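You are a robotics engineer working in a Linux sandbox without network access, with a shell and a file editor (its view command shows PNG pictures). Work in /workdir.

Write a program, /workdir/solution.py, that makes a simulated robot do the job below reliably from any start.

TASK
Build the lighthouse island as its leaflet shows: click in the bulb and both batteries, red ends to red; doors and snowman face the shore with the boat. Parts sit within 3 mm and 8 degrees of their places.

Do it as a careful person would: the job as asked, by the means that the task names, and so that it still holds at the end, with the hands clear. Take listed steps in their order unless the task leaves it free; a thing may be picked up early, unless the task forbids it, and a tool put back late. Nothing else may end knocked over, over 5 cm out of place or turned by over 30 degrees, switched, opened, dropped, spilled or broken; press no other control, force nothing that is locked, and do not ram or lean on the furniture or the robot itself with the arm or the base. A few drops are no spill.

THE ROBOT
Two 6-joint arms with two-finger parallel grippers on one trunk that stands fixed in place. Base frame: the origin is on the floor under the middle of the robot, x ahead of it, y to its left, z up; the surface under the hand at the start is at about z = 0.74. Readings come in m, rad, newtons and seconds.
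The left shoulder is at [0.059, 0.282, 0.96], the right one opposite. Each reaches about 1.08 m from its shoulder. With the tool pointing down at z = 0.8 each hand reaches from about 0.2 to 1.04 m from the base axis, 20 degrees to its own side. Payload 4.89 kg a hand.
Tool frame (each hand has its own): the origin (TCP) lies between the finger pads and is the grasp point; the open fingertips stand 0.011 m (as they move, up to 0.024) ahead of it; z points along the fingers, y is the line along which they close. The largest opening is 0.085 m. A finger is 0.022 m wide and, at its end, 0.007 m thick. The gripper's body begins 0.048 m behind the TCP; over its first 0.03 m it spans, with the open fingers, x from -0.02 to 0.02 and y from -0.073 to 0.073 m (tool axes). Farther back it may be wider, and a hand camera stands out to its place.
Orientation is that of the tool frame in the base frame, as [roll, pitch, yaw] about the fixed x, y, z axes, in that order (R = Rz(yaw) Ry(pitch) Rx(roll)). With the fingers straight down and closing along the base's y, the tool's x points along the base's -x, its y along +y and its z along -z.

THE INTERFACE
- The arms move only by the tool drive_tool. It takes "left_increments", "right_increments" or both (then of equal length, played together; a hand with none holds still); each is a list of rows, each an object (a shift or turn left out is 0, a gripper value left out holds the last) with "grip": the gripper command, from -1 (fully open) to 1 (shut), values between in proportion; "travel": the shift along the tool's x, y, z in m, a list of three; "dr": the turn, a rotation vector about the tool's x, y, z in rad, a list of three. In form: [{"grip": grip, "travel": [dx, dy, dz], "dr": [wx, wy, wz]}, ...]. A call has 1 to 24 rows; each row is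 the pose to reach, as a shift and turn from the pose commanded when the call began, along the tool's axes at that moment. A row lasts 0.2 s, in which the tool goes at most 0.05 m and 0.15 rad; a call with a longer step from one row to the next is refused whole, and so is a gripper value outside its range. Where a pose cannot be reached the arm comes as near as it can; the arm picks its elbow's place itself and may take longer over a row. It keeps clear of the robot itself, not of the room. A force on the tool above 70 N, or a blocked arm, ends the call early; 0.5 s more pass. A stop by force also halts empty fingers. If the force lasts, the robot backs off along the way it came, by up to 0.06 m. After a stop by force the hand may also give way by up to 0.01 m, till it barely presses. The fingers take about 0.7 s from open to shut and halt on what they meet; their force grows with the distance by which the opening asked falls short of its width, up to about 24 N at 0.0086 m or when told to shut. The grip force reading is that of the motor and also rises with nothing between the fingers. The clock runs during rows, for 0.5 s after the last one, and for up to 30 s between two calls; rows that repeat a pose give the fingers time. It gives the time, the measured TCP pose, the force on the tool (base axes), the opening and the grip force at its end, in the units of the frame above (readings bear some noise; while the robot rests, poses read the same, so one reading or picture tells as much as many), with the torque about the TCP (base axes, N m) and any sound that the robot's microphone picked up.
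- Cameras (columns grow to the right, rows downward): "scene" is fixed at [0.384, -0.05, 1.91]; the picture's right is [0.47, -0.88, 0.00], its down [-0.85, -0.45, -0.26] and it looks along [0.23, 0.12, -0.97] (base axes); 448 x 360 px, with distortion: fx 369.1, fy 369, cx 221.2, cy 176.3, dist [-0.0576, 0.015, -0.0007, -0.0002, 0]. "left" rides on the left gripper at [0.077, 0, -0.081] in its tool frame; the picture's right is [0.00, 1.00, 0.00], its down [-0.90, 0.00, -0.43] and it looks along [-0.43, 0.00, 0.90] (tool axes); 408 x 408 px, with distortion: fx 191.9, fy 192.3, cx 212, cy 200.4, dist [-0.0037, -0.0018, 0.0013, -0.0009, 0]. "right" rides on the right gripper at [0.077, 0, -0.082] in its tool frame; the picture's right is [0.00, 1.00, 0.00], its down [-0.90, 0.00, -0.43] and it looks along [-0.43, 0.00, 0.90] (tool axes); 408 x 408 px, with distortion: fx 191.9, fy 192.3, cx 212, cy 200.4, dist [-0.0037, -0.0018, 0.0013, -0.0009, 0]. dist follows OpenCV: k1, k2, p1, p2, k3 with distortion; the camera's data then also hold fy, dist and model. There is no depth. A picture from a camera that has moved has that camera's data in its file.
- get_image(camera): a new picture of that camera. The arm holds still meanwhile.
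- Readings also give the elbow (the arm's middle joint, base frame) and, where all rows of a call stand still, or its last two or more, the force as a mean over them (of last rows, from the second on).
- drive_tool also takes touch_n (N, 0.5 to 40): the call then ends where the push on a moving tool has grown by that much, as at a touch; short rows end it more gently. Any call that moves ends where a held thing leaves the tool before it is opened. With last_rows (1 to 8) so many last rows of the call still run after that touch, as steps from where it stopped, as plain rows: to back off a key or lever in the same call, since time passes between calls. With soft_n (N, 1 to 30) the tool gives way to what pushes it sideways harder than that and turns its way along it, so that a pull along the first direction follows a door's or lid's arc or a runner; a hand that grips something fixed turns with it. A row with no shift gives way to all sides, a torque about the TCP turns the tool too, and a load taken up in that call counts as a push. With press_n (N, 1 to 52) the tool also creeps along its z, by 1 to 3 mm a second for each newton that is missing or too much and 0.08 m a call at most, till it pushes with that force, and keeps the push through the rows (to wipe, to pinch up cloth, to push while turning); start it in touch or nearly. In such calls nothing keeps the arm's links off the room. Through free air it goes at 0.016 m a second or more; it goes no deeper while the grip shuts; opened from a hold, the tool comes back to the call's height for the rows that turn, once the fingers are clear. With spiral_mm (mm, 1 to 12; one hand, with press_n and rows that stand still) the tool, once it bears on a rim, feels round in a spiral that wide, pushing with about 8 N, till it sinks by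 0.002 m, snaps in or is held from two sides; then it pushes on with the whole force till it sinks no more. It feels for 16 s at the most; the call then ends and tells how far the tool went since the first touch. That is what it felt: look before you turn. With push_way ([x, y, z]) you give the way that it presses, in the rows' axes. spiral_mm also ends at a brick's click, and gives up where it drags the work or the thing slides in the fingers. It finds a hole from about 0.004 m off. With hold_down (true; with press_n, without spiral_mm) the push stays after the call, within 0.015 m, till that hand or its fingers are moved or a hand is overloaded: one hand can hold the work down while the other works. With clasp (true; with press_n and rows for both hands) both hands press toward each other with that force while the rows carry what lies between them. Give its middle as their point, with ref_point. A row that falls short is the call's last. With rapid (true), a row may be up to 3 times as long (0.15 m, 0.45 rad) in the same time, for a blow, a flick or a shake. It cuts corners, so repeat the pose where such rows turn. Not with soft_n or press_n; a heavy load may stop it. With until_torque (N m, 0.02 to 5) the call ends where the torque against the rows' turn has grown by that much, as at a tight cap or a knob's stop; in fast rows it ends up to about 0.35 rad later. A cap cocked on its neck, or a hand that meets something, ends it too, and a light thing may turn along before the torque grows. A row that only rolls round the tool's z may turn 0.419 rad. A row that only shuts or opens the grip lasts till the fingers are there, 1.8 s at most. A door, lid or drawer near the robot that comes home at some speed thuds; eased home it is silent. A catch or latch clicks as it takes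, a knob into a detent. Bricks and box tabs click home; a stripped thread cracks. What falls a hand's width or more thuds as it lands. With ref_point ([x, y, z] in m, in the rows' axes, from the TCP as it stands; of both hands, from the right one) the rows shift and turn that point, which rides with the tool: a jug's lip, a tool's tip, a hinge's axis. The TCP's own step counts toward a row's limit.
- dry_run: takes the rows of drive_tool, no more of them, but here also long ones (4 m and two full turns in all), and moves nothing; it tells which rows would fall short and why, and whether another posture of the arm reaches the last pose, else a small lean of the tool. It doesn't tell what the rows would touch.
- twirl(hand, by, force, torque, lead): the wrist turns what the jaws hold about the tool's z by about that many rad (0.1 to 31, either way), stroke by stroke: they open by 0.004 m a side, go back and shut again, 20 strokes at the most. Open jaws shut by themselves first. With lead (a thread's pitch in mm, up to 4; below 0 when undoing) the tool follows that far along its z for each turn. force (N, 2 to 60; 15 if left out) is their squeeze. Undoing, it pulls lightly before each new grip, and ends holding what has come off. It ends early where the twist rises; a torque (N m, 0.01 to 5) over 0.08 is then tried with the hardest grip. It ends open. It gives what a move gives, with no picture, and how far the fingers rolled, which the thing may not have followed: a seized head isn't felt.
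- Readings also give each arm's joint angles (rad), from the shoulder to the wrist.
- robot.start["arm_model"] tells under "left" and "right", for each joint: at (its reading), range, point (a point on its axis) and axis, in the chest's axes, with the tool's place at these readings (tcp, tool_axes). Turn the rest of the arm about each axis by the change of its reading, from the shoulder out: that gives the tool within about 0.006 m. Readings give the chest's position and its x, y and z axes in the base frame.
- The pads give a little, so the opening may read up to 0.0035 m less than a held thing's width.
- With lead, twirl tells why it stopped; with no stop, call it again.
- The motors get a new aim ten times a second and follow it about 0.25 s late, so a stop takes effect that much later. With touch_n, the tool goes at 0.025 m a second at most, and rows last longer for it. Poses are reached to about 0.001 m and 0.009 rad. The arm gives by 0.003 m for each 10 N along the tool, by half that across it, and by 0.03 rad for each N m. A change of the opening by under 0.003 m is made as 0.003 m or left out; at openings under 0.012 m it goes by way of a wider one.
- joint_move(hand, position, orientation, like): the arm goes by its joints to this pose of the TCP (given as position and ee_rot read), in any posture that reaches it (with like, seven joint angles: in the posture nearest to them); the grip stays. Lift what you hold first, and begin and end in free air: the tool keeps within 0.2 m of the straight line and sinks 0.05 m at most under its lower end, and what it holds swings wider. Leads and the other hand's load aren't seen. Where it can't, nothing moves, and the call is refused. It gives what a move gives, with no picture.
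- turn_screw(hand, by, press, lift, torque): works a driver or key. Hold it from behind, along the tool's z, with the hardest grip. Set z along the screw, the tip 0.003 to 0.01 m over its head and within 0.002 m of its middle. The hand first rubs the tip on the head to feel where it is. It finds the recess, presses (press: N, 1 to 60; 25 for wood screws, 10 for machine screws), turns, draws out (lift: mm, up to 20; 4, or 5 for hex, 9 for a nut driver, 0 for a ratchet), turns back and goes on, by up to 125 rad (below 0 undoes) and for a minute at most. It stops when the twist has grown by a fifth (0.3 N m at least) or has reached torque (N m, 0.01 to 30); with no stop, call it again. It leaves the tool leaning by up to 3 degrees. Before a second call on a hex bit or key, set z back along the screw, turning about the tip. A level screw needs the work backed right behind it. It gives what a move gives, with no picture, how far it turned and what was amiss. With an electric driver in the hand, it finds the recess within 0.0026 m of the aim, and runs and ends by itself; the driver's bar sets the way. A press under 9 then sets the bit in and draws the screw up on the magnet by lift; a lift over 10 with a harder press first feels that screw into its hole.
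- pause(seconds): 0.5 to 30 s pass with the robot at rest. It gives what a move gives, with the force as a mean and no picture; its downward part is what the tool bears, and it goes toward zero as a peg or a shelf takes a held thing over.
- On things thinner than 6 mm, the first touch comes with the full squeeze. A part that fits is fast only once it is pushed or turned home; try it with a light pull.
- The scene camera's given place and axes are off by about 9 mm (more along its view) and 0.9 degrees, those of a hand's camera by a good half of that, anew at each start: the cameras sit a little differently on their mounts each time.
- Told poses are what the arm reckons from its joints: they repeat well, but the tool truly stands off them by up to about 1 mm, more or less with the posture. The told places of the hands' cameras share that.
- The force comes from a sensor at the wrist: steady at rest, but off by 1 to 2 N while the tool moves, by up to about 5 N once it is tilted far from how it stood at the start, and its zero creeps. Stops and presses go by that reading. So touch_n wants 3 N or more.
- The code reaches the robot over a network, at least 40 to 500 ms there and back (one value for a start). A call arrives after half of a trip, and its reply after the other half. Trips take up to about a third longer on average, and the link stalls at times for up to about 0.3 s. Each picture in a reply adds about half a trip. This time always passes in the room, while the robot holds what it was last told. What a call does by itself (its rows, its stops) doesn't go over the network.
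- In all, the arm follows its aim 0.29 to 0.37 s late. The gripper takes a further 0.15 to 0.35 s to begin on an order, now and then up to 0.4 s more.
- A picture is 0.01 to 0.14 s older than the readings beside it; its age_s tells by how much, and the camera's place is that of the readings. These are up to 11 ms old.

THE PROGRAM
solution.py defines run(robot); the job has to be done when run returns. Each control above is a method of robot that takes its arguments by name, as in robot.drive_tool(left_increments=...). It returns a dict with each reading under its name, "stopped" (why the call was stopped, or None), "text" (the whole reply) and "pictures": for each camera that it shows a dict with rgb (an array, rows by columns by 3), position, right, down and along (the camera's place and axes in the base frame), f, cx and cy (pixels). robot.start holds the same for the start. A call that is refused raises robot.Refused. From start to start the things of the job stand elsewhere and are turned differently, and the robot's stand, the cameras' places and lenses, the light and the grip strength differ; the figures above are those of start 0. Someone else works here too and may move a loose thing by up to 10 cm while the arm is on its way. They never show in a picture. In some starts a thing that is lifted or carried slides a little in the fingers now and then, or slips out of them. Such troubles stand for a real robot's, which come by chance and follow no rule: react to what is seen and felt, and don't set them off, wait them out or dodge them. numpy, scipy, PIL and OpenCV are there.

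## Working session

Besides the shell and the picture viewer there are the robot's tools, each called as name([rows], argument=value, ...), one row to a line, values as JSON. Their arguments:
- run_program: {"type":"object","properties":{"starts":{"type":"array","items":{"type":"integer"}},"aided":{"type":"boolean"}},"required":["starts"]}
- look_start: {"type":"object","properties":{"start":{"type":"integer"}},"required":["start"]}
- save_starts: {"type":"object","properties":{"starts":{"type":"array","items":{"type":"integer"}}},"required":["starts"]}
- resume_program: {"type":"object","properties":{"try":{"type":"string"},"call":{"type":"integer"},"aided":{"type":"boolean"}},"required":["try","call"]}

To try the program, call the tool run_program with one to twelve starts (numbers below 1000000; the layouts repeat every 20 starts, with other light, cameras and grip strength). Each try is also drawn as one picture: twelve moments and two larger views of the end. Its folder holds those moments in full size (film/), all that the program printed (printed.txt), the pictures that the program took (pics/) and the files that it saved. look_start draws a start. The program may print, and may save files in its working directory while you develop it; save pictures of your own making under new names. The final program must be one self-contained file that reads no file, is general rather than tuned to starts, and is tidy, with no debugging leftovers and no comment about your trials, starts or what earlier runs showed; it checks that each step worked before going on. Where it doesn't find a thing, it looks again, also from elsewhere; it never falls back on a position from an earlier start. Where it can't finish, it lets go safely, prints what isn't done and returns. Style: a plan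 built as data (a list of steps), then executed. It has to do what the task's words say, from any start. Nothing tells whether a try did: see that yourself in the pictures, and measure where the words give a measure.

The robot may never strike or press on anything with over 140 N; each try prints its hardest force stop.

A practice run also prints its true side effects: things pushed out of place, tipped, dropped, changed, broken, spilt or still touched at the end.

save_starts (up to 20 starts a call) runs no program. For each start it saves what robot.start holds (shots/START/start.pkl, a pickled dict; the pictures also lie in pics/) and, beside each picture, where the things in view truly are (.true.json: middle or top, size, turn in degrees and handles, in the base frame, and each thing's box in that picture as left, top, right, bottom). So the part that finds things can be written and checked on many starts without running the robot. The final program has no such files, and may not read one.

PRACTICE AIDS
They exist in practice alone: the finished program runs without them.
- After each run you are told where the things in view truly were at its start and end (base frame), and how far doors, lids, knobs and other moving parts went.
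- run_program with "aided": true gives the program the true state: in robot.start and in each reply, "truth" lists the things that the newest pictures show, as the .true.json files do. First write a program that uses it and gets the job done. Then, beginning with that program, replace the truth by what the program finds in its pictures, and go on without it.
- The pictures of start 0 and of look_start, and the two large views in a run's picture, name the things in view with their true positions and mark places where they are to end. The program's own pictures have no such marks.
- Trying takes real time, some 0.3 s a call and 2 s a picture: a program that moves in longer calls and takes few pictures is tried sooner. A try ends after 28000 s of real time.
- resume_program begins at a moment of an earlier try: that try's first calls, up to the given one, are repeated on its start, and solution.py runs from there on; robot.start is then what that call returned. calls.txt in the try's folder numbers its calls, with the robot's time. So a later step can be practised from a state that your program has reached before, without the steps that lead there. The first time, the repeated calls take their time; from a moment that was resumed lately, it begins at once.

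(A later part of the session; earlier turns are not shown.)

```bash
cd /workdir && ls && wc -l src/*.py && cat build.sh && cat solution.py && cat src/a_geom.py src/b_parts.py
```

```text
P_base.pkl
P_base2.pkl
__pycache__
an1.py
an2.py
ba.py
build.sh
c1.log
c2.log
col.py
core.py
dev.py
dev_main.py
devlog.py
ed.py
ev.sh
full.py
geo.py
held.py
holds_16_0.pkl
holds_16_4.pkl
lib.py
m2.py
m3.py
m4.py
m5.py
m_base.py
m_parts.py
meas.py
mont.py
pics
rect.py
replay.py
runs
shots
solution.py
src
start0
t1.py
t10.py
t11.py
t2.py
t20.py
t21.py
t22.pkl
t22.py
t3.py
t4.py
t5.py
t6.py
t7.py
t8.py
t9.py
tr.py
tt.sh
v
vb.py
  196 src/a_geom.py
  211 src/b_parts.py
  247 src/c_view.py
  203 src/d_find.py
  252 src/e_arm.py
  123 src/f_bench.py
  426 src/g_job.py
 1658 total
#!/bin/bash
# concatenates src/*.py into full.py (the self-contained program)
cd /workdir; python - <<'P'
import glob
t='\n\n'.join(open(f).read().strip('\n')+'\n' for f in sorted(glob.glob('src/*.py')))
open('full.py','w').write(t)
P
import sys; sys.path.insert(0,'/workdir')
from full import *
from devlog import *
import builtins,full
def run(robot):
    robot=Logged(robot); states={}; step=None
    full.print=lambda *a: None
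    try:
        b=Builder(robot); b.survey()
        trace('loose',[(t.kind.name,round(float(t.score),2)) for t in b.bench.loose])
        for step in PLAN:
            states[step.name]=(len(robot.log)-1,dump(b)); trace('==',step.name,len(robot.log)-1)
            if step.on and STEPS[step.on] not in b.bench.built: continue
            if not b.build(step):
                trace('NOT DONE',step.name); print('NOT DONE',step.name)
                if b.active.load: break
        states['end']=(len(robot.log)-1,dump(b))
        for h in b.hands: b.park(h)
    except Exception as e:
        print(step and step.name,repr(e)); trace(traceback.format_exc())
    finally: robot.save(states=states)
"""Builds the lighthouse island in the order of its leaflet.

The hand cameras are calibrated on the island, the parts are found by matching
their shapes, and each is fetched, measured in the hand, set in by touch and
checked in a picture. Shapes are given in millimetres, poses in metres.
"""
from collections import namedtuple
from dataclasses import dataclass, replace
from functools import cached_property, lru_cache
from itertools import product

import cv2
import numpy as np
from scipy.optimize import least_squares
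from scipy.spatial.transform import Rotation

MM = 1e-3
DEG = np.pi / 180
UP = np.array([0.0, 0.0, 1.0])
TABLE = 0.74
TRACE = []  # dev
def trace(*a): TRACE.append(' '.join(np.array2string(np.asarray(x, float), precision=2, suppress_small=True) if isinstance(x, (np.ndarray, float, np.floating)) else str(x) for x in a))  # dev


# ---------------------------------------------------------------- poses

def unit(v):
    v = np.asarray(v, float)
    return v / np.maximum(np.linalg.norm(v, axis=-1, keepdims=True), 1e-12)


def wrap(angle):
    return (angle + np.pi) % (2 * np.pi) - np.pi


def frame(place=(0, 0, 0), axes=None, yaw=0.0):
    pose = np.eye(4)
    pose[:3, 3] = place
    c, s = np.cos(yaw), np.sin(yaw)
    pose[:3, :3] = [[c, -s, 0], [s, c, 0], [0, 0, 1]] if axes is None else axes
    return pose


def twist(x):
    """The pose for a shift and a rotation vector."""
    return frame(x[:3], cv2.Rodrigues(np.array(x[3:6], float))[0])


def untwist(pose):
    return np.r_[pose[:3, 3], Rotation.from_matrix(pose[:3, :3]).as_rotvec()]


def inverse(pose):
    return frame(-pose[:3, :3].T @ pose[:3, 3], pose[:3, :3].T)


def apply(pose, points):
    return np.asarray(points, float) @ pose[:3, :3].T + pose[:3, 3]


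def shifted(pose, by):
    return frame(pose[:3, 3] + by, pose[:3, :3])


def yaw_of(pose):
    return np.arctan2(-pose[0, 1], pose[1, 1])


def angle_between(a, b):
    return np.arccos(np.clip(unit(a) @ unit(b), -1, 1))


def gap(a, b):
    return np.linalg.norm(a[:3, 3] - b[:3, 3])


# ---------------------------------------------------------------- shapes

def skin(loops, colours):
    """A surface over anticlockwise loops of points, with a colour for each band."""
    n = len(loops[0])
    i = np.arange(n)
    j = (i + 1) % n
    if isinstance(colours, str):
        colours = [colours] * (len(loops) - 1)
    faces = [np.r_[np.c_[i, j, j + n], np.c_[i, j + n, i + n]] + k * n for k in range(len(loops) - 1)]
    return np.concatenate(loops), np.concatenate(faces), np.repeat(colours, 2 * n)


def loft(outlines, colours):
    return skin([np.c_[xy, np.full(len(xy), z)] for xy, z in outlines], colours)


def lathe(profile, colours, n=32, at=(0, 0)):
    a = np.arange(n) * 2 * np.pi / n
    circle = np.c_[np.cos(a), np.sin(a)] * (1 + (np.pi / n) ** 2 / 3)
    return loft([(at + r * circle, z) for r, z in profile], colours)


def disc(r, z0, z1, colour, at=(0, 0), n=16):
    return lathe([(0, z0), (r, z0), (r, z1), (0, z1)], colour, n, at)


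def prism(outline, z0, z1, colour):
    xy = np.array(outline, float)
    a, b = xy[1] - xy[0], xy[2] - xy[1]
    xy = xy if a[0] * b[1] > a[1] * b[0] else xy[::-1]
    middle = np.tile(xy.mean(0), (len(xy), 1))
    return loft([(middle, z0), (xy, z0), (xy, z1), (middle, z1)], colour)


def rectangle(x0, x1, y0, y1):
    return np.array([(x0, y0), (x1, y0), (x1, y1), (x0, y1)], float)


def box(x0, x1, y0, y1, z0, z1, colour):
    return prism(rectangle(x0, x1, y0, y1), z0, z1, colour)


def moved(piece, pose):
    return (apply(pose, piece[0]),) + piece[1:]


Z_TO_X = frame(axes=[[0, 0, 1], [1, 0, 0], [0, 1, 0]])


class Mesh:
    """Coloured triangles. A clear thing shows by its hoops instead: radius, height, bright (1) or dark (-1)."""

    def __init__(self, pieces, hoops=()):
        around = np.arange(36) * 10 * DEG
        self.hoops = np.array([(r * MM * np.cos(a), r * MM * np.sin(a), z * MM, shade)
                               for r, z, shade in hoops for a in around]).reshape(-1, 4)
        self.points = np.concatenate([p[0] for p in pieces]) * MM
        starts = np.cumsum([0] + [len(p[0]) for p in pieces])
        owner = np.repeat(np.arange(len(pieces)), np.diff(starts))
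        _, first, same = np.unique(np.c_[np.round(self.points * 1e6) + 0.0, owner], axis=0,
                                   return_index=True, return_inverse=True)
        faces = first[same.ravel()][np.concatenate([p[1] + s for p, s in zip(pieces, starts)])]
        a, b, c = self.points[faces.T]
        normals = np.cross(b - a, c - a)
        real = np.linalg.norm(normals, axis=1) > 1e-12
        self.faces, self.normals = faces[real], unit(normals[real])
        self.colours = np.concatenate([p[2] for p in pieces])[real]
        self.opaque = self.colours != "glass"
        sides = {}
        for k, face in enumerate(self.faces.tolist()):
            for ends in zip(face, face[1:] + face[:1]):
                sides.setdefault((min(ends), max(ends)), []).append(k)
        self.edges = np.array(list(sides))
        self.sides = np.array([(s[0], s[-1]) for s in sides.values()])
        p, q = self.sides.T
        self.sharp = ((self.normals[p] * self.normals[q]).sum(1) < 0.8) | (self.colours[p] != self.colours[q])
        self.sharp |= p == q
        self.middle = (self.points.min(0) + self.points.max(0)) / 2

    @cached_property
    def cloud(self):
        """Points along all edges, thinned to one in 5 mm."""
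        a, b = self.points[self.edges.T]
        points = np.concatenate([self.points] + [a + share * (b - a) for share in np.linspace(0, 1, 16)[1:-1]])
        return points[np.unique(np.floor(points / (5 * MM)), axis=0, return_index=True)[1]]

    @cached_property
    def coat(self):
        """Points all over the faces, less than 2 mm apart."""
        def shares(a, b):
            return np.linspace(0, 1, 2 + int(np.linalg.norm(b - a) / (1.4 * MM)))[:, None]

        points = []
        for corners in self.points[self.faces]:
            lengths = np.linalg.norm(np.roll(corners, 1, 0) - np.roll(corners, 2, 0), axis=1)
            a, b, c = corners[np.argsort(lengths)]
            points.append((a + shares(a, b)[:, None] * (b + shares(b, c) * (c - b) - a)).reshape(-1, 3))
        return np.concatenate(points)

    def facing(self, eye):
        """Which faces the eye has the front of; glass is looked through."""
        return (((eye - self.points[self.faces[:, 0]]) * self.normals).sum(1) > 0) & self.opaque

    def cast(self, eye, rays):
        """How far each unit ray from the eye goes till it meets a face, and which."""
        front = np.flatnonzero(self.facing(eye))
        if not len(front):
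            return np.full(len(rays), np.inf), np.zeros(len(rays), int)
        a, b, c = self.points[self.faces[front].T] - eye
        ab, bc, ca = (rays @ np.cross(p, q).T for p, q in ((a, b), (b, c), (c, a)))
        volume = (np.cross(a, b) * c).sum(1)
        depth = np.where((ab <= 0) & (bc <= 0) & (ca <= 0), volume / np.minimum(ab + bc + ca, -1e-15), np.inf)
        return depth.min(1), front[depth.argmin(1)]

    def hides(self, pose, eye, points):
        ways = (points - eye) @ pose[:3, :3]
        return self.cast(apply(inverse(pose), eye), unit(ways))[0] < np.linalg.norm(ways, axis=1) - 0.6 * MM


# ---------------------------------------------------------------- the kit

def octagon(x, y, cut):
    half = np.array([(x - cut, -y), (x, cut - y), (x, y - cut), (x - cut, y)])
    return np.r_[half, -half]


def slab(x, y, cut, z0, z1, r, colour):
    """An octagonal slab whose top edge is rounded."""
    bends = [(r - r * np.cos(a), z1 - r + r * np.sin(a)) for a in np.arange(4) * 30 * DEG]
    outlines = [(octagon(x - k, y - k, cut - 0.586 * k), z) for k, z in [(0, z0), *bends]]
    return loft(outlines + [(np.zeros((8, 2)), z1)], colour)


def island_mesh():
    pieces = [slab(139.4, 74.3, 27.4, 0.3, 12.5, 9, "blue"), slab(132.9, 69, 28, 12.5, 23.6, 5.2, "sand"),
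              disc(23.35, 24, 29.3, "white", (-85, 18), 32), box(-13.3, 57.3, 1.75, 54.25, 24, 29.9, "dark")]
    for y in (13.5, 42.5):
        pieces += [box(48.2, 51.1, y - 4.7, y + 4.7, 30, 40.9, "red"),
                   box(-7, -4.2, y - 4.7, y + 4.7, 30, 40.9, "white")]
        pieces += [box(13.2, 30.8, y + s * 7.5, y + s * 10.4, 30, 37.1, "dark") for s in (1, -1)]
    pieces += [disc(3.95, 24, 31.4, "sand", at) for at in ((106, 36), (100, -38), (-80, -46))]
    pieces += [box(x - 3.75, x + 3.75, -46 + s * 10.65, -46 + s * 14.35, 24, 29.2, "brown")
               for x in (4, -16) for s in (1, -1)]
    return Mesh(pieces + [box(-32.9, -29.1, -50.75, -41.25, 24, 29.2, "brown")])


def leaflet_mesh():
    return Mesh([loft([(rectangle(x, x + 3, -214, 214), 5 + 1.555 * x) for x in (0, 172)], "white")])


def ring_mesh(r, colour):
    return Mesh([lathe([(0, 0), (r, 0), (r - 2.3, 26), (r - 7.7, 26), (r - 7.7, 31.8), (r - 8.9, 33), (0, 33)],
                       colour)])


def battery_mesh():
    body = lathe([(0, -24.7), (6.8, -24.7), (6.8, 10.9), (6.8, 24.5), (0, 24.5)], ["blue", "blue", "red", "red"], 20)
    return Mesh([moved(body, Z_TO_X)])


def cottage_mesh():
    outer, inner = rectangle(-39, 39, -30, 30), rectangle(-36, 36, -27, 27)
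    return Mesh([loft([(inner, 0), (outer, 0), (outer, 37.6), (inner, 37.6), (inner, 0)], "mint")])


def roof_mesh():
    return Mesh([box(-35.3, 35.3, -26.4, 26.4, 0, 7.5, "white"),
                 moved(prism([(-34.2, 7.5), (34.2, 7.5), (0, 26.5)], -43, 43, "red"), Z_TO_X),
                 box(-7.9, 7.9, -7.9, 7.9, 22, 43.3, "white")])


def gallery_mesh():
    return Mesh([lathe([(0, 0), (18, 0), (26.9, 8), (26.9, 12), (20.6, 12), (20.6, 16.6), (17.4, 16.6), (17.4, 12),
                        (0, 12)], "dark"),
                 lathe([(0, 12), (3.4, 12), (3.4, 18.8), (2.4, 19.8), (0, 19.8)], "yellow", 12),
                 lathe([(25.1, 19.7), (26.5, 19.7), (26.5, 21.1), (25.1, 21.1), (25.1, 19.7)], "glass")])


def bulb_mesh():
    return Mesh([lathe([(0, 0), (6.4, 0), (6.4, 11.2), (5.7, 11.21), (7.2, 15.2), (6.1, 21.1), (2, 25.2), (0, 25.2)],
                       ["green"] * 3 + ["yellow"] * 4, 20)])


def pane_mesh():
    return Mesh([lathe([(14.3, 0), (17, 0), (17, 36), (14.3, 36), (14.3, 0)], "glass")],
                [(16.1, 0.4, 1), (16, 7, -1), (16, 27.2, -1), (15.6, 36.1, 1)])


def dome_mesh():
    return Mesh([lathe([(0, 0), (13.3, 0), (13.3, 6.7), (19.9, 6.7), (19.9, 9.7), (14.2, 16), (5.9, 20.5),
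                        (5.9, 29.2), (3, 34), (0, 34)], "red")])


def trunk_mesh():
    return Mesh([lathe([(0, 0), (12, 0), (6.7, 14), (6.1, 63.8), (4, 63.8), (4, 71.6), (3, 72.6), (0, 72.6)],
                       "brown", 20)])


def crown_mesh():
    stations = ((7.5, 2.6, 12.2), (11.9, 5.1, 14.9), (21.2, 5.4, 11.3), (28.7, 0.5, 1.3))
    leaf = skin([np.array([(r, -w, z - 0.6), (r, w, z - 0.6), (r, w, z), (r, -w, z)]) for r, w, z in stations],
                "green")
    stem = lathe([(0, 0), (8.1, 0), (8.1, 10.6), (6.7, 11.6), (6.6, 25.6), (2.8, 28.8), (0, 28.8)], "green", 16)
    return Mesh([moved(leaf, frame(yaw=k * 2 * np.pi / 7)) for k in range(7)] + [stem])


def snowman_mesh():
    return Mesh([lathe([(0, 0), (12, 0), (14, 6.7), (12.1, 14.8), (6.9, 18.9), (9.7, 23.3), (9.5, 27.1), (8.6, 30.4),
                        (5.7, 34.1), (6.8, 36.7), (6.8, 41.1), (6.9, 43.7), (5.9, 43.7), (1.2, 51.5), (1.8, 53),
                        (0, 54.6)], ["sand"] * 10 + ["white", "white", "red", "white", "white"], 20)])


def boat_mesh():
    def deck(k):
        return np.array([(k - 30, k - 11.9), (9.1 - 0.3 * k, k - 13.9), (31.3 - 2 * k, 0),
                         (9.1 - 0.3 * k, 13.9 - k), (k - 30, 11.9 - k)])
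    keel = np.array([(-26.3, -8.7), (8.3, -8.7), (20.5, 0), (8.3, 8.7), (-26.3, 8.7)])
    hull = loft([(0 * keel, 0), (keel, 0), (deck(0.5), 13.9), (deck(0), 15.4), (deck(1.4), 15.4), (0 * keel, 15.4)],
                ["navy", "navy", "white", "white", "navy"])
    return Mesh([hull, box(-3.8, 7.9, -4.9, 4.9, 15.4, 21.5, "green"), box(-21, -7.1, -6.6, 6.6, 15.4, 25.3, "red")])


@dataclass(frozen=True)
class Grip:
    """Fingers across `width` with their ends at `tips`, no corner of them under `floor`."""
    width: float
    tips: tuple
    floor: float
    yaws: tuple = tuple(range(0, 360, 15))
    final: bool = True


@dataclass(frozen=True, eq=False)
class Rest:
    """A way to lie on the table: the part's pose over its spot, and the grips there."""
    grips: tuple
    pose: np.ndarray = None
    turns: int = 0

    @property
    def finals(self):
        return [grip for grip in self.grips if grip.final]


@dataclass(frozen=True)
class Front:
    """Marks on a part's -y side (radius, height, bearing, angle to the plain wall beside) and their contrast."""
    marks: tuple
    tone: int
    contrast: float


@dataclass(frozen=True, eq=False)
class Kind:
    """A sort of part. Its shape is the same after 1 / `symmetry` of a turn, or any turn for 0."""
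    name: str
    mesh: Mesh
    colour: str
    symmetry: int
    rests: tuple
    front: Front = None


def standing(name, mesh, colour, symmetry, *grips, front=None):
    return Kind(name, mesh, colour, symmetry, (Rest(grips, np.eye(4), symmetry),), front)


def ring(name, r, colour, front=None):
    return standing(name, ring_mesh(r, colour), colour, 0, Grip(2 * r - 1.8, (0, 0, 8), 3), front=front)


ENDWISE, CROSSWISE = (0, 180), (90, 270)
ISLAND = standing("island", island_mesh(), "sand", 1)
LEAFLET = standing("leaflet", leaflet_mesh(), "white", 1)
BATTERY = Kind("battery", battery_mesh(), "red", 1,
               (Rest((Grip(13.7, (0, 0, 3.5), 1.5, ENDWISE),), frame((0, 0, 6.85 * MM)), 1),))
COTTAGE = standing("cottage", cottage_mesh(), "mint", 2, Grip(60, (0, 0, 20), 10, ENDWISE),
                   front=Front(((30.3, 8, 0, 24), (30.3, 14, 0, 24), (30.3, 25, 0, 24)), 1, 0.7))
ROOF = standing("roof", roof_mesh(), "red", 2, Grip(15.8, (0, 0, 26), 23.5, ENDWISE),
                Grip(15.8, (0, 0, 28.5), 24, CROSSWISE))
WIDEST = ring("widest ring", 29, "red", Front(tuple((29.3, z, a, 22) for z in (8, 14) for a in (-6, 0, 6)), 1, -0.6))
WIDE = ring("wide ring", 26.8, "white")
MEDIUM = ring("medium ring", 24.6, "red")
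NARROW = ring("narrow ring", 22.4, "white")
NARROWEST = ring("narrowest ring", 20.2, "red")
GALLERY = standing("gallery", gallery_mesh(), "dark", 0, Grip(53.6, (0, 0, 4), 2))
BULB = Kind("bulb", bulb_mesh(), "yellow", 0,
            (Rest((Grip(14, (8, 0, 2), 1.5, ENDWISE),), frame((-12.6 * MM, 0, 7 * MM)) @ Z_TO_X, 1),))
PANE = standing("pane", pane_mesh(), "glass", 0, Grip(33, (0, 0, 15), 12))
DOME = standing("dome", dome_mesh(), "red", 0, Grip(11.5, (0, 0, 21.5), 18.5))
TRUNK = standing("palm trunk", trunk_mesh(), "brown", 0, Grip(13, (0, 0, 42), 30))
CROWN = standing("palm crown", crown_mesh(), "green", 7, Grip(14, (0, 0, 17), 16))
SNOWMAN = standing("snowman", snowman_mesh(), "sand", 0, Grip(18.4, (0, 0, 21), 17.5),
                   front=Front(((13.2, 11.5, 0, 15), (9.9, 25.3, 0, 20), (6.9, 38.3, 22, 26), (6.9, 38.3, -22, 26)),
                               0, -0.3))
BOAT = standing("boat", boat_mesh(), "red", 1, Grip(25.6, (-4, 0, 9.5), 8.5, ENDWISE),
                Grip(59, (0, 0, 8), 3, CROSSWISE, final=False))


# ---------------------------------------------------------------- the hand

LENS = twist([0.077, 0, -0.0812, 0, -0.4446, 0]) @ frame(yaw=90 * DEG)
OPEN = 0.0853


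def tip_length(opening):
    """How far the fingertips stand ahead of the TCP; they swing on links."""
    return np.sqrt(0.0575 ** 2 - (opening / 2 - 0.0057) ** 2) - 0.033


@lru_cache(maxsize=None)
def gripper_mesh(opening_mm):
    """The gripper as it hides things from its camera, with a small margin."""
    h, t = opening_mm / 2, tip_length(opening_mm * MM) / MM
    links = ((11.5, [(h - 0.6, t + 0.5), (h - 0.6, t - 38), (h + 8.5, t - 38), (h + 8.5, t + 0.5)]),
             (8, [(h + 7, t - 2), (h + 7, t - 38), (h + 16, t - 38), (h + 14.5, t - 12)]),
             (14, [(h + 1, t - 37), (h + 1, t - 50), (h + 26, t - 58), (h + 32, t - 47), (h + 15, t - 35)]),
             (19.5, [(h + 1, t - 43), (5, -75), (21, -84), (h + 15, t - 46)]),
             (12, [(h + 17, t - 52), (53, -82), (70, -78), (h + 33, t - 49)]))
    fingers = [moved(prism(np.array(outline) * (s, 1), -half, half, "dark"), Z_TO_X)
               for half, outline in links for s in (1, -1)]
    return Mesh(fingers + [box(-16, 16, -22, 22, -75, -48, "dark"), box(-30, 30, -45, 45, -75, -62, "dark")])


@lru_cache(maxsize=None)
def hand_cloud(opening_mm):
    """Points all over the gripper, its camera and its stem, in the tool frame."""
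    rest = Mesh([disc(39, -200, -66, "dark", n=10), box(60, 102, -16, 16, -116, -72, "dark"),
                 box(35, 85, -10, 10, -135, -95, "dark")])
    return np.r_[gripper_mesh(opening_mm).cloud, rest.cloud]
```

```bash
cd /workdir && cat src/c_view.py
```

```text
# ---------------------------------------------------------------- pictures

# Brightness, red to green and blue to green, as logarithms relative to the table's: middles and spreads.
COLOURS = {
    "table": ((-0.1, 0.0, 0.0), (0.4, 0.035, 0.03)),
    "glass": ((0.1, 0.0, -0.02), (0.3, 0.04, 0.03)),
    "white": ((0.2, 0.15, -0.09), (0.3, 0.045, 0.035)),
    "dark": ((-0.8, 0.14, -0.07), (0.35, 0.05, 0.04)),
    "sand": ((-0.15, 0.26, -0.33), (0.3, 0.05, 0.06)),
    "brown": ((-0.6, 0.39, -0.37), (0.3, 0.07, 0.09)),
    "red": ((-0.5, 0.85, -0.08), (0.45, 0.25, 0.08)),
    "green": ((-0.65, -0.35, -0.33), (0.4, 0.13, 0.1)),
    "yellow": ((-0.25, 0.33, -0.78), (0.3, 0.07, 0.2)),
    "mint": ((-0.1, -0.11, -0.08), (0.4, 0.045, 0.03)),
    "navy": ((-0.8, 0.05, 0.05), (0.3, 0.08, 0.06)),
    "blue": ((-0.75, -0.22, 0.08), (0.3, 0.08, 0.04)),
}
CHANNEL = {name: k for k, name in enumerate(COLOURS)}
Outline = namedtuple("Outline", "points pixels normals weight telling shade")


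class View:
    """One picture of a hand camera, with the camera's true place."""

    def __init__(self, picture, mount, opening, tint=None):
        self.rgb = picture["rgb"].astype(np.float32)
        self.size = np.array(self.rgb.shape[1::-1])
        self.focal = np.array([picture["f"], picture.get("fy", picture["f"])])
        self.centre = np.array([picture["cx"], picture["cy"]])
        self.distortion = np.array(picture.get("dist", np.zeros(5)), float)
        axes = np.array([picture["right"], picture["down"], picture["along"]]).T
        self.told = frame(picture["position"], Rotation.from_matrix(axes).as_matrix())
        self.tool = self.told @ inverse(LENS)
        self.opening = opening
        self.mount(mount)
        self.tint = self.table_tint() if tint is None else tint

    def mount(self, offset):
        self.pose = self.told @ offset
        self.eye = self.pose[:3, 3]
        gripper = gripper_mesh(round(self.opening / MM))
        covered = np.zeros(self.rgb.shape[:2], np.uint8)
        for face in self.pixels(apply(self.tool, gripper.points))[gripper.faces]:
            cv2.fillConvexPoly(covered, np.round(face).astype(np.int32), 1)
        self.free = cv2.dilate(covered, np.ones((5, 5))) == 0
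        self.free[[0, 1, 2, -3, -2, -1]] = self.free[:, [0, 1, 2, -3, -2, -1]] = False

    def table_tint(self):
        ground = np.mgrid[-0.2:0.2:0.005, -0.2:0.2:0.005, 0:1].reshape(3, -1).T + (*self.eye[:2], TABLE)
        logs = np.log(self.rgb[self.cells(self.pixels(ground[self.sees(ground)]))] + 8)
        return np.median(logs[logs[:, 2] - logs[:, 0] > 0.5 * np.percentile(logs[:, 2] - logs[:, 0], 90)], axis=0)

    @cached_property
    def tones(self):
        logs = np.log(cv2.GaussianBlur(self.rgb, (3, 3), 0.6) + 8) - self.tint
        return np.dstack([logs.mean(2), logs[..., 0] - logs[..., 1], logs[..., 2] - logs[..., 1]])

    @cached_property
    def shares(self):
        """For each pixel, how much it is of each colour."""
        like = np.dstack([np.exp(-0.5 * (((self.tones - middle) / spread) ** 2).sum(2))
                          for middle, spread in COLOURS.values()])
        return like / (like[..., CHANNEL["glass"] + 1:].sum(2) + like[..., :2].max(2) + 0.01)[..., None]

    @cached_property
    def ridges(self):
        """Thin bright (up to 1) and dark (down to -1) lines on things of the table's hue."""
        light = self.tones[..., 0].astype(np.float32)
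        plain = cv2.erode((np.abs(self.tones[..., 1:]).max(2) < 0.09).astype(np.uint8) * self.free, np.ones((3, 3)))
        return np.clip((light - cv2.GaussianBlur(light, (0, 0), 1.8)) / 0.025, -1, 1) * plain

    @cached_property
    def slopes(self):
        """The products of the colours' slopes across and down, evened out between faint and strong edges."""
        soft = cv2.GaussianBlur(self.rgb, (0, 0), 0.8)
        across, down = (cv2.Sobel(soft, cv2.CV_32F, *order) / 8 for order in ((1, 0), (0, 1)))
        products = np.dstack([(across * across).mean(2), 2 * (across * down).mean(2), (down * down).mean(2)])
        return products / (cv2.dilate(products[..., 0] + products[..., 2], np.ones((5, 5))) + 4)[..., None]

    def pixels(self, points):
        q = (points - self.eye) @ self.pose[:3, :3]
        x, y = (np.clip(q[..., k] / np.maximum(q[..., 2], MM), -2.5, 2.5) for k in (0, 1))
        k1, k2, p1, p2, k3 = self.distortion
        r = x * x + y * y
        gain = 1 + r * (k1 + r * (k2 + r * k3))
        return np.stack([x * gain + 2 * p1 * x * y + p2 * (r + 2 * x * x),
                         y * gain + 2 * p2 * x * y + p1 * (r + 2 * y * y)], -1) * self.focal + self.centre

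    def rays(self, pixels):
        flat = (np.asarray(pixels, float) - self.centre) / self.focal
        true = cv2.undistortPoints(flat.reshape(-1, 1, 2), np.eye(3), self.distortion)[:, 0]
        return unit(np.c_[true, np.ones(len(true))] @ self.pose[:3, :3].T)

    def on_level(self, pixels, z):
        rays = self.rays(pixels)
        return self.eye + rays * (z - self.eye[2]) / np.minimum(rays[:, 2:], -0.01)

    def cells(self, pixels):
        u, v = np.moveaxis(np.clip(np.round(pixels), 0, self.size - 1).astype(int), -1, 0)
        return v, u

    def sample(self, pixels):
        pixels = pixels.astype(np.float32)
        return cv2.remap(self.rgb, pixels[..., 0], pixels[..., 1], cv2.INTER_CUBIC, borderMode=cv2.BORDER_REPLICATE)

    def sees(self, points, covers=()):
        seen = self.free[self.cells(self.pixels(points))]
        for mesh, pose in covers:
            seen[seen] = ~mesh.hides(pose, self.eye, points[seen])
        return seen

    def outline(self, mesh, pose, covers=(), spacing=2.5):
        """Points on what shows of the mesh's edges or hoops."""
        if len(mesh.hoops):
            points, shade = mesh.hoops[:, :3], mesh.hoops[:, 3]
            way = self.pixels(apply(pose, points + 0.01 * np.cross(UP, points))) - self.pixels(apply(pose, points))
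            weight = telling = np.ones(len(points))
        else:
            first, second = mesh.facing(apply(inverse(pose), self.eye))[mesh.sides.T]
            shown = np.flatnonzero((first != second) | (mesh.sharp & first))
            start, end = self.pixels(apply(pose, mesh.points))[mesh.edges[shown].T]
            length = np.linalg.norm(end - start, axis=1)
            count = np.where(length < 0.5, 0, np.maximum(1, np.round(length / spacing))).astype(int)
            edge = np.repeat(np.arange(len(shown)), count)
            share = ((np.arange(len(edge)) - (np.cumsum(count) - count)[edge] + 0.5) / count[edge])[:, None]
            a, b = mesh.points[mesh.edges[shown[edge]].T]
            points, way, shade = a + share * (b - a), (end - start)[edge], np.zeros(len(edge))
            weight = length[edge] / count[edge] / spacing
            telling = np.where((first != second)[shown[edge]] & self.rim(mesh, pose, points, way), 1, 0.3)
        seen = self.sees(apply(pose, points), [(mesh, pose), *covers])
        return Outline(points[seen], self.pixels(apply(pose, points[seen])), unit(way)[seen, ::-1] * (1, -1),
                       weight[seen], telling[seen], shade[seen])

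    def rim(self, mesh, pose, points, ways):
        """Which points of an outline have the background on one side."""
        if not len(points):
            return np.zeros(0, bool)
        beside = self.pixels(apply(pose, points)) + np.array([1, -1])[:, None, None] * unit(ways)[:, ::-1] * (1, -1)
        depths = mesh.cast(apply(inverse(pose), self.eye), self.rays(beside.reshape(-1, 2)) @ pose[:3, :3])[0]
        return np.isinf(depths).reshape(2, -1).any(0)

    def snap(self, outline, reach):
        """The offset to the likeliest edge or line along each normal, and its contrast."""
        steps = np.arange(-reach - 2, reach + 2.01, 0.5)
        line = outline.pixels[:, None] + steps[:, None] * outline.normals[:, None]
        along = (outline.normals[:, ::-1] * (1, -1))[:, None]
        profile = sum(self.sample(line + k * along) for k in (-1, 0, 1)) / 3
        slope = np.linalg.norm(profile[:, 4:-2] - profile[:, 2:-4], axis=2) / np.sqrt(3)
        ridge = (2 * profile[:, 3:-3] - profile[:, 6:] - profile[:, :-6]).mean(2)
        signal = np.where(outline.shade[:, None], np.maximum(ridge * outline.shade[:, None], 0), slope)
        before, here, after, steps = signal[:, :-2], signal[:, 1:-1], signal[:, 2:], steps[4:-4]
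        merit = np.where((here >= before) & (here > after), np.sqrt(here) * np.exp(-1.4 * (steps / reach) ** 2), 0)
        best = np.arange(len(line)), merit.argmax(1)
        bend = np.minimum(before[best] - 2 * here[best] + after[best], -1e-6)
        found = merit[best] > 0
        return found * (steps[best[1]] + 0.25 * (before[best] - after[best]) / bend), found * here[best]

    def agreement(self, outline):
        if not len(outline.points):
            return 0.0
        offset, contrast = self.snap(outline, 2.5)
        weight = outline.weight * outline.telling
        return weight @ (np.exp(-(offset / 0.9) ** 2) * np.clip((contrast - 1.5) / 4, 0, 1)) / (weight.sum() + 2)

    def traced(self, mesh, pose):
        """The outline moved onto the edges that the picture has; a thing that keeps its place in the hand keeps them."""
        outline = self.outline(mesh, pose)
        if not len(outline.points):
            return outline
        offset, contrast = self.snap(outline, 2.5)
        return outline._replace(pixels=outline.pixels + offset[:, None] * outline.normals,
                                weight=outline.weight * np.clip((contrast - 1.5) / 4, 0, 1))


def fit_edges(sights, spread, reaches):
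    """Finds the numbers x, each about zero with its spread, that lay meshes on the edges in pictures.

    A sight is (view, mesh, covers, place), where place(x) gives the mesh's pose."""
    spread = np.asarray(spread, float)
    basis = np.diag(spread)[spread > 0]
    x = np.zeros(len(basis))
    for reach in reaches:
        misses, slopes, weights = [], [], []
        for view, mesh, covers, place in sights:
            outline = view.outline(mesh, place(x @ basis), covers)
            if len(outline.points):
                offset, contrast = view.snap(outline, reach)
                nudged = np.array([apply(place(x @ basis + 0.01 * b), outline.points) for b in basis])
                slopes.append(((view.pixels(nudged) - outline.pixels) * outline.normals).sum(2).T / 0.01)
                misses.append(offset)
                weights.append(outline.weight * np.clip((contrast - 2.5) / 8, 0, 1))
        if not misses:
            break
        miss, slope, weight = np.concatenate(misses), np.concatenate(slopes), np.concatenate(weights)
        step = np.zeros(len(x))
        for scale in (1, 0.5, 0.3, 0.3, 0.3):
            trust = weight / (1 + ((slope @ step - miss) / (scale * reach)) ** 2) ** 2
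            step = np.linalg.solve(slope.T @ (slope * trust[:, None]) + np.eye(len(x)), slope.T @ (trust * miss) - x)
        x += step
    return x @ basis


def refine(mesh, pose, views, spread, covers=(), reaches=(4, 3, 2, 1.5), pivot=None):
    """The pose fitted to the pictures; it shifts and turns along the pivot's axes."""
    pivot = frame(pose[:3, 3]) if pivot is None else pivot
    rest = inverse(pivot) @ pose

    def place(x):
        return pivot @ twist(x) @ rest

    return place(fit_edges([(view, mesh, covers, place) for view in views], spread, reaches))


def support(view, mesh, pose, covers=()):
    """How well the mesh's silhouette lies on edges of the picture, from 0 to 1."""
    return view.agreement(view.outline(mesh, pose, covers))


def edge_match(view, outline, poses):
    """For each pose, how well the outline's points then lie on edges that run their way."""
    cells = view.cells(view.pixels(outline.points @ poses[:, :3, :3].transpose(0, 2, 1) + poses[:, None, :3, 3]))
    x, y = outline.normals.T
    edge = (view.slopes[cells] * np.c_[x * x, x * y, y * y]).sum(2)
    weight = outline.weight * outline.telling
    return (np.where(outline.shade, view.ridges[cells] * outline.shade, edge) * view.free[cells]) @ weight / (
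        weight.sum() + 2)


def locate(view, mesh, pose, pivot, ranges, covers=(), tries=3):
    """The likeliest poses, refined, within ranges of shift and turn along the pivot's axes."""
    ranges, rest = np.array(ranges, float), inverse(pivot) @ pose
    pitch = max(gap(view.pose, pose) / view.focal[0], ranges[:3].max() / 12)
    size = np.linalg.norm(apply(rest, mesh.points), axis=1).max()
    steps = [np.linspace(-r, r, 2 * int(np.ceil(r / p)) + 1) for r, p in zip(ranges, [pitch] * 3 + [2 * pitch / size] * 3)]
    shifts = np.array([frame(shift) for shift in product(*steps[:3])])
    found = []
    for turn in product(*steps[3:]):
        turned = twist((0, 0, 0, *turn)) @ rest
        poses = pivot @ shifts @ turned
        scores = edge_match(view, view.outline(mesh, pivot @ turned, covers, 4), poses)
        found += [(scores[k], poses[k]) for k in np.argsort(-scores)[:20]]
    best = []
    for _, pose in sorted(found, key=lambda f: -f[0]):
        if len(best) < tries and all(abs(untwist(inverse(other) @ pose) * np.repeat((1, size), 3)).max() > 2.5 * pitch
                                     for other in best):
            best.append(pose)
    return [refine(mesh, pose, [view], ranges / 2, covers, (2.5, 2, 1.5), pivot) for pose in best]
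```

```bash
cd /workdir && cat src/d_find.py
```

```text
# ---------------------------------------------------------------- finding things

@dataclass(eq=False)
class Thing:
    """Something seen lying at a spot, which is a level frame on the surface under it."""
    kind: Kind
    rest: Rest
    spot: np.ndarray
    score: float
    faced: bool = False

    def spans(self, places):
        """Which places lie within its bounds, seen from above."""
        points = apply(self.rest.pose, self.kind.mesh.points)[:, :2]
        local = apply(inverse(self.spot), places)[:, :2]
        return ((local > points.min(0) - 2 * MM) & (local < points.max(0) + 2 * MM)).all(1)

    def overlaps(self, other):
        return self.spans(other.spot[None, :3, 3])[0] or other.spans(self.spot[None, :3, 3])[0]

    @property
    def pose(self):
        return self.spot @ self.rest.pose

    @property
    def body(self):
        return self.kind.mesh, self.pose


class Stencil:
    """A grid of points on and round a mesh as a view has it, with the colours due there."""

    def __init__(self, view, kind, pose, n=14):
        mesh = kind.mesh
        corners = view.pixels(apply(pose, mesh.points))
        low, high = corners.min(0), corners.max(0)
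        pitch = np.sqrt((high - low + 1).prod()) / n
        across, down = (np.arange(a - 2.5 * pitch, b + 2.5 * pitch, pitch) for a, b in zip(low, high))
        rays = view.rays(np.dstack(np.meshgrid(across, down)).reshape(-1, 2))
        depth, face = mesh.cast(apply(inverse(pose), view.eye), rays @ pose[:3, :3])
        hit = np.isfinite(depth)
        near = cv2.dilate(hit.reshape(len(down), -1).astype(np.uint8), np.ones((5, 5))).ravel() > 0
        depth[~hit] = np.linalg.norm(apply(pose, mesh.middle) - view.eye)
        self.view, self.inside = view, hit[near]
        self.points = (view.eye + rays * depth[:, None])[near]
        self.channels = np.array([CHANNEL[c] for c in np.where(hit, mesh.colours[face], kind.colour)[near]], int)

    def match(self, points):
        """About 1 where the points have the colours due and the surroundings have not."""
        rows, columns = self.view.cells(self.view.pixels(points))
        share = self.view.shares[rows, columns, self.channels]
        worth = np.where(self.inside, (share - 0.2) / 0.8, -share) * self.view.free[rows, columns]
        return worth.sum(-1) / max(self.inside.sum(), 1)


@lru_cache(maxsize=16)
def seeds(view, colour, smallest=0.9):
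    """The middles of the picture's patches of a colour, and their half widths, the widest first."""
    patch = (cv2.GaussianBlur(view.shares[..., CHANNEL[colour]], (3, 3), 0) > 0.4) & view.free
    depth = cv2.GaussianBlur(cv2.distanceTransform(patch.astype(np.uint8), cv2.DIST_L2, 5), (3, 3), 0)
    rows, columns = np.nonzero((depth >= cv2.dilate(depth, np.ones((7, 7)))) & (depth > smallest))
    found = []
    for k in np.argsort(-depth[rows, columns]):
        pixel, half = np.array([columns[k], rows[k]], float), depth[rows[k], columns[k]]
        if all(np.linalg.norm(pixel - other) > 2 * size + 3 for other, size in found):
            found.append((pixel, half))
    return found


def settle(views, kind, rest, spot, span, turn):
    """The spot shifted by up to `span` and turned by up to `turn` till the colours agree best."""
    stencils = [Stencil(view, kind, spot @ rest.pose) for view in views]
    trials = np.array(list(product((0, -1, 1), (0, -1, 1), (0, -1, 1) if turn else (0,))))
    best, step = np.zeros(3), np.array([span, span, turn]) / 2
    for _ in range(5):
        moves = best + trials * step
        spots = np.array([frame(spot[:3, 3] + (x, y, 0), yaw=yaw_of(spot) + yaw) for x, y, yaw in moves])
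        changes = spots @ inverse(spot)
        scores = sum(s.match(s.points @ changes[:, :3, :3].transpose(0, 2, 1) + changes[:, None, :3, 3])
                     for s in stencils) / len(stencils)
        best, step = moves[scores.argmax()], step * 0.55
    return scores.max(), spots[scores.argmax()]


def hoop_match(view, mesh, pose, shifts):
    points = apply(pose, mesh.hoops[:, :3]) + shifts[:, None]
    return (view.ridges[view.cells(view.pixels(points))] * mesh.hoops[:, 3]).mean(1)


def rate(view, kind, pose, covers=()):
    """How surely the picture shows the kind in this pose, from 0 to 1."""
    if len(kind.mesh.hoops):
        looks = 2.5 * hoop_match(view, kind.mesh, pose, np.zeros((1, 3)))[0]
    else:
        stencil = Stencil(view, kind, pose)
        looks = stencil.match(stencil.points)
    return np.sqrt(np.clip(looks, 0, 1)) * support(view, kind.mesh, pose, covers)


def sharpen(view, kind, rest, spot, covers=(), reaches=(4, 3, 2, 1.5)):
    spread = (0.01, 0.01, 0, 0, 0, 0.3 * bool(rest.turns))
    pose = refine(kind.mesh, spot @ rest.pose, [view], spread, covers, reaches, spot)
    return Thing(kind, rest, pose @ inverse(rest.pose), rate(view, kind, pose, covers))


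def search(views, kind, rest, place, span, yaws):
    """The best colour match for a kind near a place."""
    turn = (yaws[1] - yaws[0]) / 2 if len(yaws) > 1 else 0
    return max((settle(views, kind, rest, frame(place, yaw=yaw), span, turn) for yaw in yaws), key=lambda m: m[0])


def yaws_of(rest, step):
    return np.arange(0, 360 / rest.turns - 1, step) * DEG if rest.turns else np.zeros(1)


def guesses(view, kind, rest, level, wanted):
    """Spots at a level where the picture may show the kind; `wanted` picks among places."""
    points = apply(rest.pose, kind.mesh.points)
    if len(kind.mesh.hoops):
        busy = cv2.blur(np.abs(view.ridges), (15, 15))
        pixels = np.argwhere(busy > 0.1 + np.median(busy[view.free]))[::2, ::-1]
        places = view.on_level(np.r_[pixels, [view.centre]], level + points[:, 2].max() / 2)
        places[:, 2] = level
        places = places[wanted(places)]
        for yaw in yaws_of(rest, 15) if len(places) else ():
            scores = hoop_match(view, kind.mesh, frame(yaw=yaw) @ rest.pose, places)
            if scores.max() > 0.15:
                yield frame(places[scores.argmax()], yaw=yaw)
        return
    height = 0.6 * points[kind.mesh.faces[kind.mesh.colours == kind.colour], 2].max()
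    for pixel, _ in seeds(view, kind.colour):
        place = view.on_level([pixel], level + height) - height * UP
        if wanted(place)[0]:
            span = np.linalg.norm(points[:, :2], axis=1).max()
            score, spot = search([view], kind, rest, place[0], span, yaws_of(rest, 45 if rest.turns < 4 else 26))
            if score > 0.25:
                yield spot


def front_scores(view, kind, pose, turns, covers=()):
    """For each turn of the part about its axis: how clearly its front marks show, and how squarely they face the eye."""
    r, z, bearing, beside = np.array(kind.front.marks).T
    angles = turns[:, None, None] + (bearing + np.array([[0], [-1], [1]]) * beside) * DEG
    points = apply(pose, np.stack([r * np.sin(angles), -r * np.cos(angles), z + 0 * angles], -1) * MM)
    pixels = view.pixels(points).reshape(len(turns), -1, 2).astype(np.float32)
    tone = cv2.remap(view.tones[..., kind.front.tone].astype(np.float32), pixels, None, cv2.INTER_LINEAR)
    tone = tone.reshape(angles.shape)
    clarity = np.clip((tone[:, :1] - tone[:, 1:]) / kind.front.contrast, -1, 1.5).mean((1, 2))
    eye = apply(inverse(pose), view.eye)
    square = np.cos(turns - np.arctan2(eye[0], -eye[1])) * (angle_between(eye, UP) > 22 * DEG)
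    return clarity, square * view.sees(points.reshape(-1, 3), covers).reshape(len(turns), -1).all(1)


def find_front(view, kind, pose, covers=()):
    """The turn that brings the part's front where the picture shows it, or None; and the turns ruled out."""
    turns = np.arange(360) * DEG
    clarity, square = front_scores(view, kind, pose, turns, covers)
    clarity = np.where((square > 0.55) & (np.arange(360) % (360 // kind.symmetry if kind.symmetry else 1) == 0), clarity, 0)
    best = turns[clarity.argmax()]
    weight = np.maximum(clarity - clarity.max() / 2, 0) * (abs(wrap(turns - best)) < 20 * DEG)
    turn = best + np.average(wrap(turns - best), weights=weight) if clarity.max() > 0.5 else None
    trace("front", kind.name, clarity.max(), turn and turn / DEG, square[clarity.argmax()])  # dev
    return turn, square > 0.8


def is_bare(view, spot, covers):
    """Whether the picture shows nothing but table round the spot."""
    points = np.mgrid[-0.04:0.041:0.005, -0.04:0.041:0.005, 0:1].reshape(3, -1).T + spot[:3, 3]
    points = points[view.sees(points, covers)]
    return len(points) > 30 and (abs(view.tones[view.cells(view.pixels(points))][:, 1:]).max(1) < 0.1).mean() > 0.9


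def find_large(views, kind, places, yaws):
    """The island or the leaflet in several pictures, searched round the given places: score and pose."""
    rest = kind.rests[0]
    _, spot = max((search(views, kind, rest, place, 0.14, yaws) for place in places), key=lambda m: m[0])
    return settle(views, kind, rest, spot, 0.02, 6 * DEG)


def calibrate(views, island):
    """How the camera that took these pictures of the island sits on its mount, and the island's pose."""
    def placer(view):
        return lambda x: view.pose @ inverse(view.told @ mount @ twist(x[:6])) @ island @ twist(x[6:])

    def misses(x):
        return np.r_[np.concatenate([(view.pixels(apply(placer(view)(x * spread), marks)) - pixels).ravel()
                                     for view, pixels in zip(views, seen)]), x]

    mount = inverse(views[0].told) @ views[0].pose
    spread = np.array([0.005] * 3 + [0.012] * 3 + [0.01, 0.01, 0, 0, 0, 0.05])
    marks = np.c_[octagon(0.13, 0.07, 0.03), np.full(8, 0.022)]
    seen = []
    for view in views:
        pose = settle([view], ISLAND, ISLAND.rests[0], island, 0.02, 5 * DEG)[1]
        pose = refine(ISLAND.mesh, pose, [view], (0.01, 0.01, 0.01, 0.02, 0.02, 0.05), reaches=(7, 5, 4, 3, 2))
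        seen.append(view.pixels(apply(pose, marks)))
    x = least_squares(misses, np.zeros(12), loss="soft_l1").x * spread
    for reaches in ((3, 2, 1.5, 1.5), ()):
        mount, island = mount @ twist(x[:6]), island @ twist(x[6:])
        for view in views:
            view.mount(mount)
        x = fit_edges([(view, ISLAND.mesh, (), placer(view)) for view in views], spread, reaches)
    return mount, island
```

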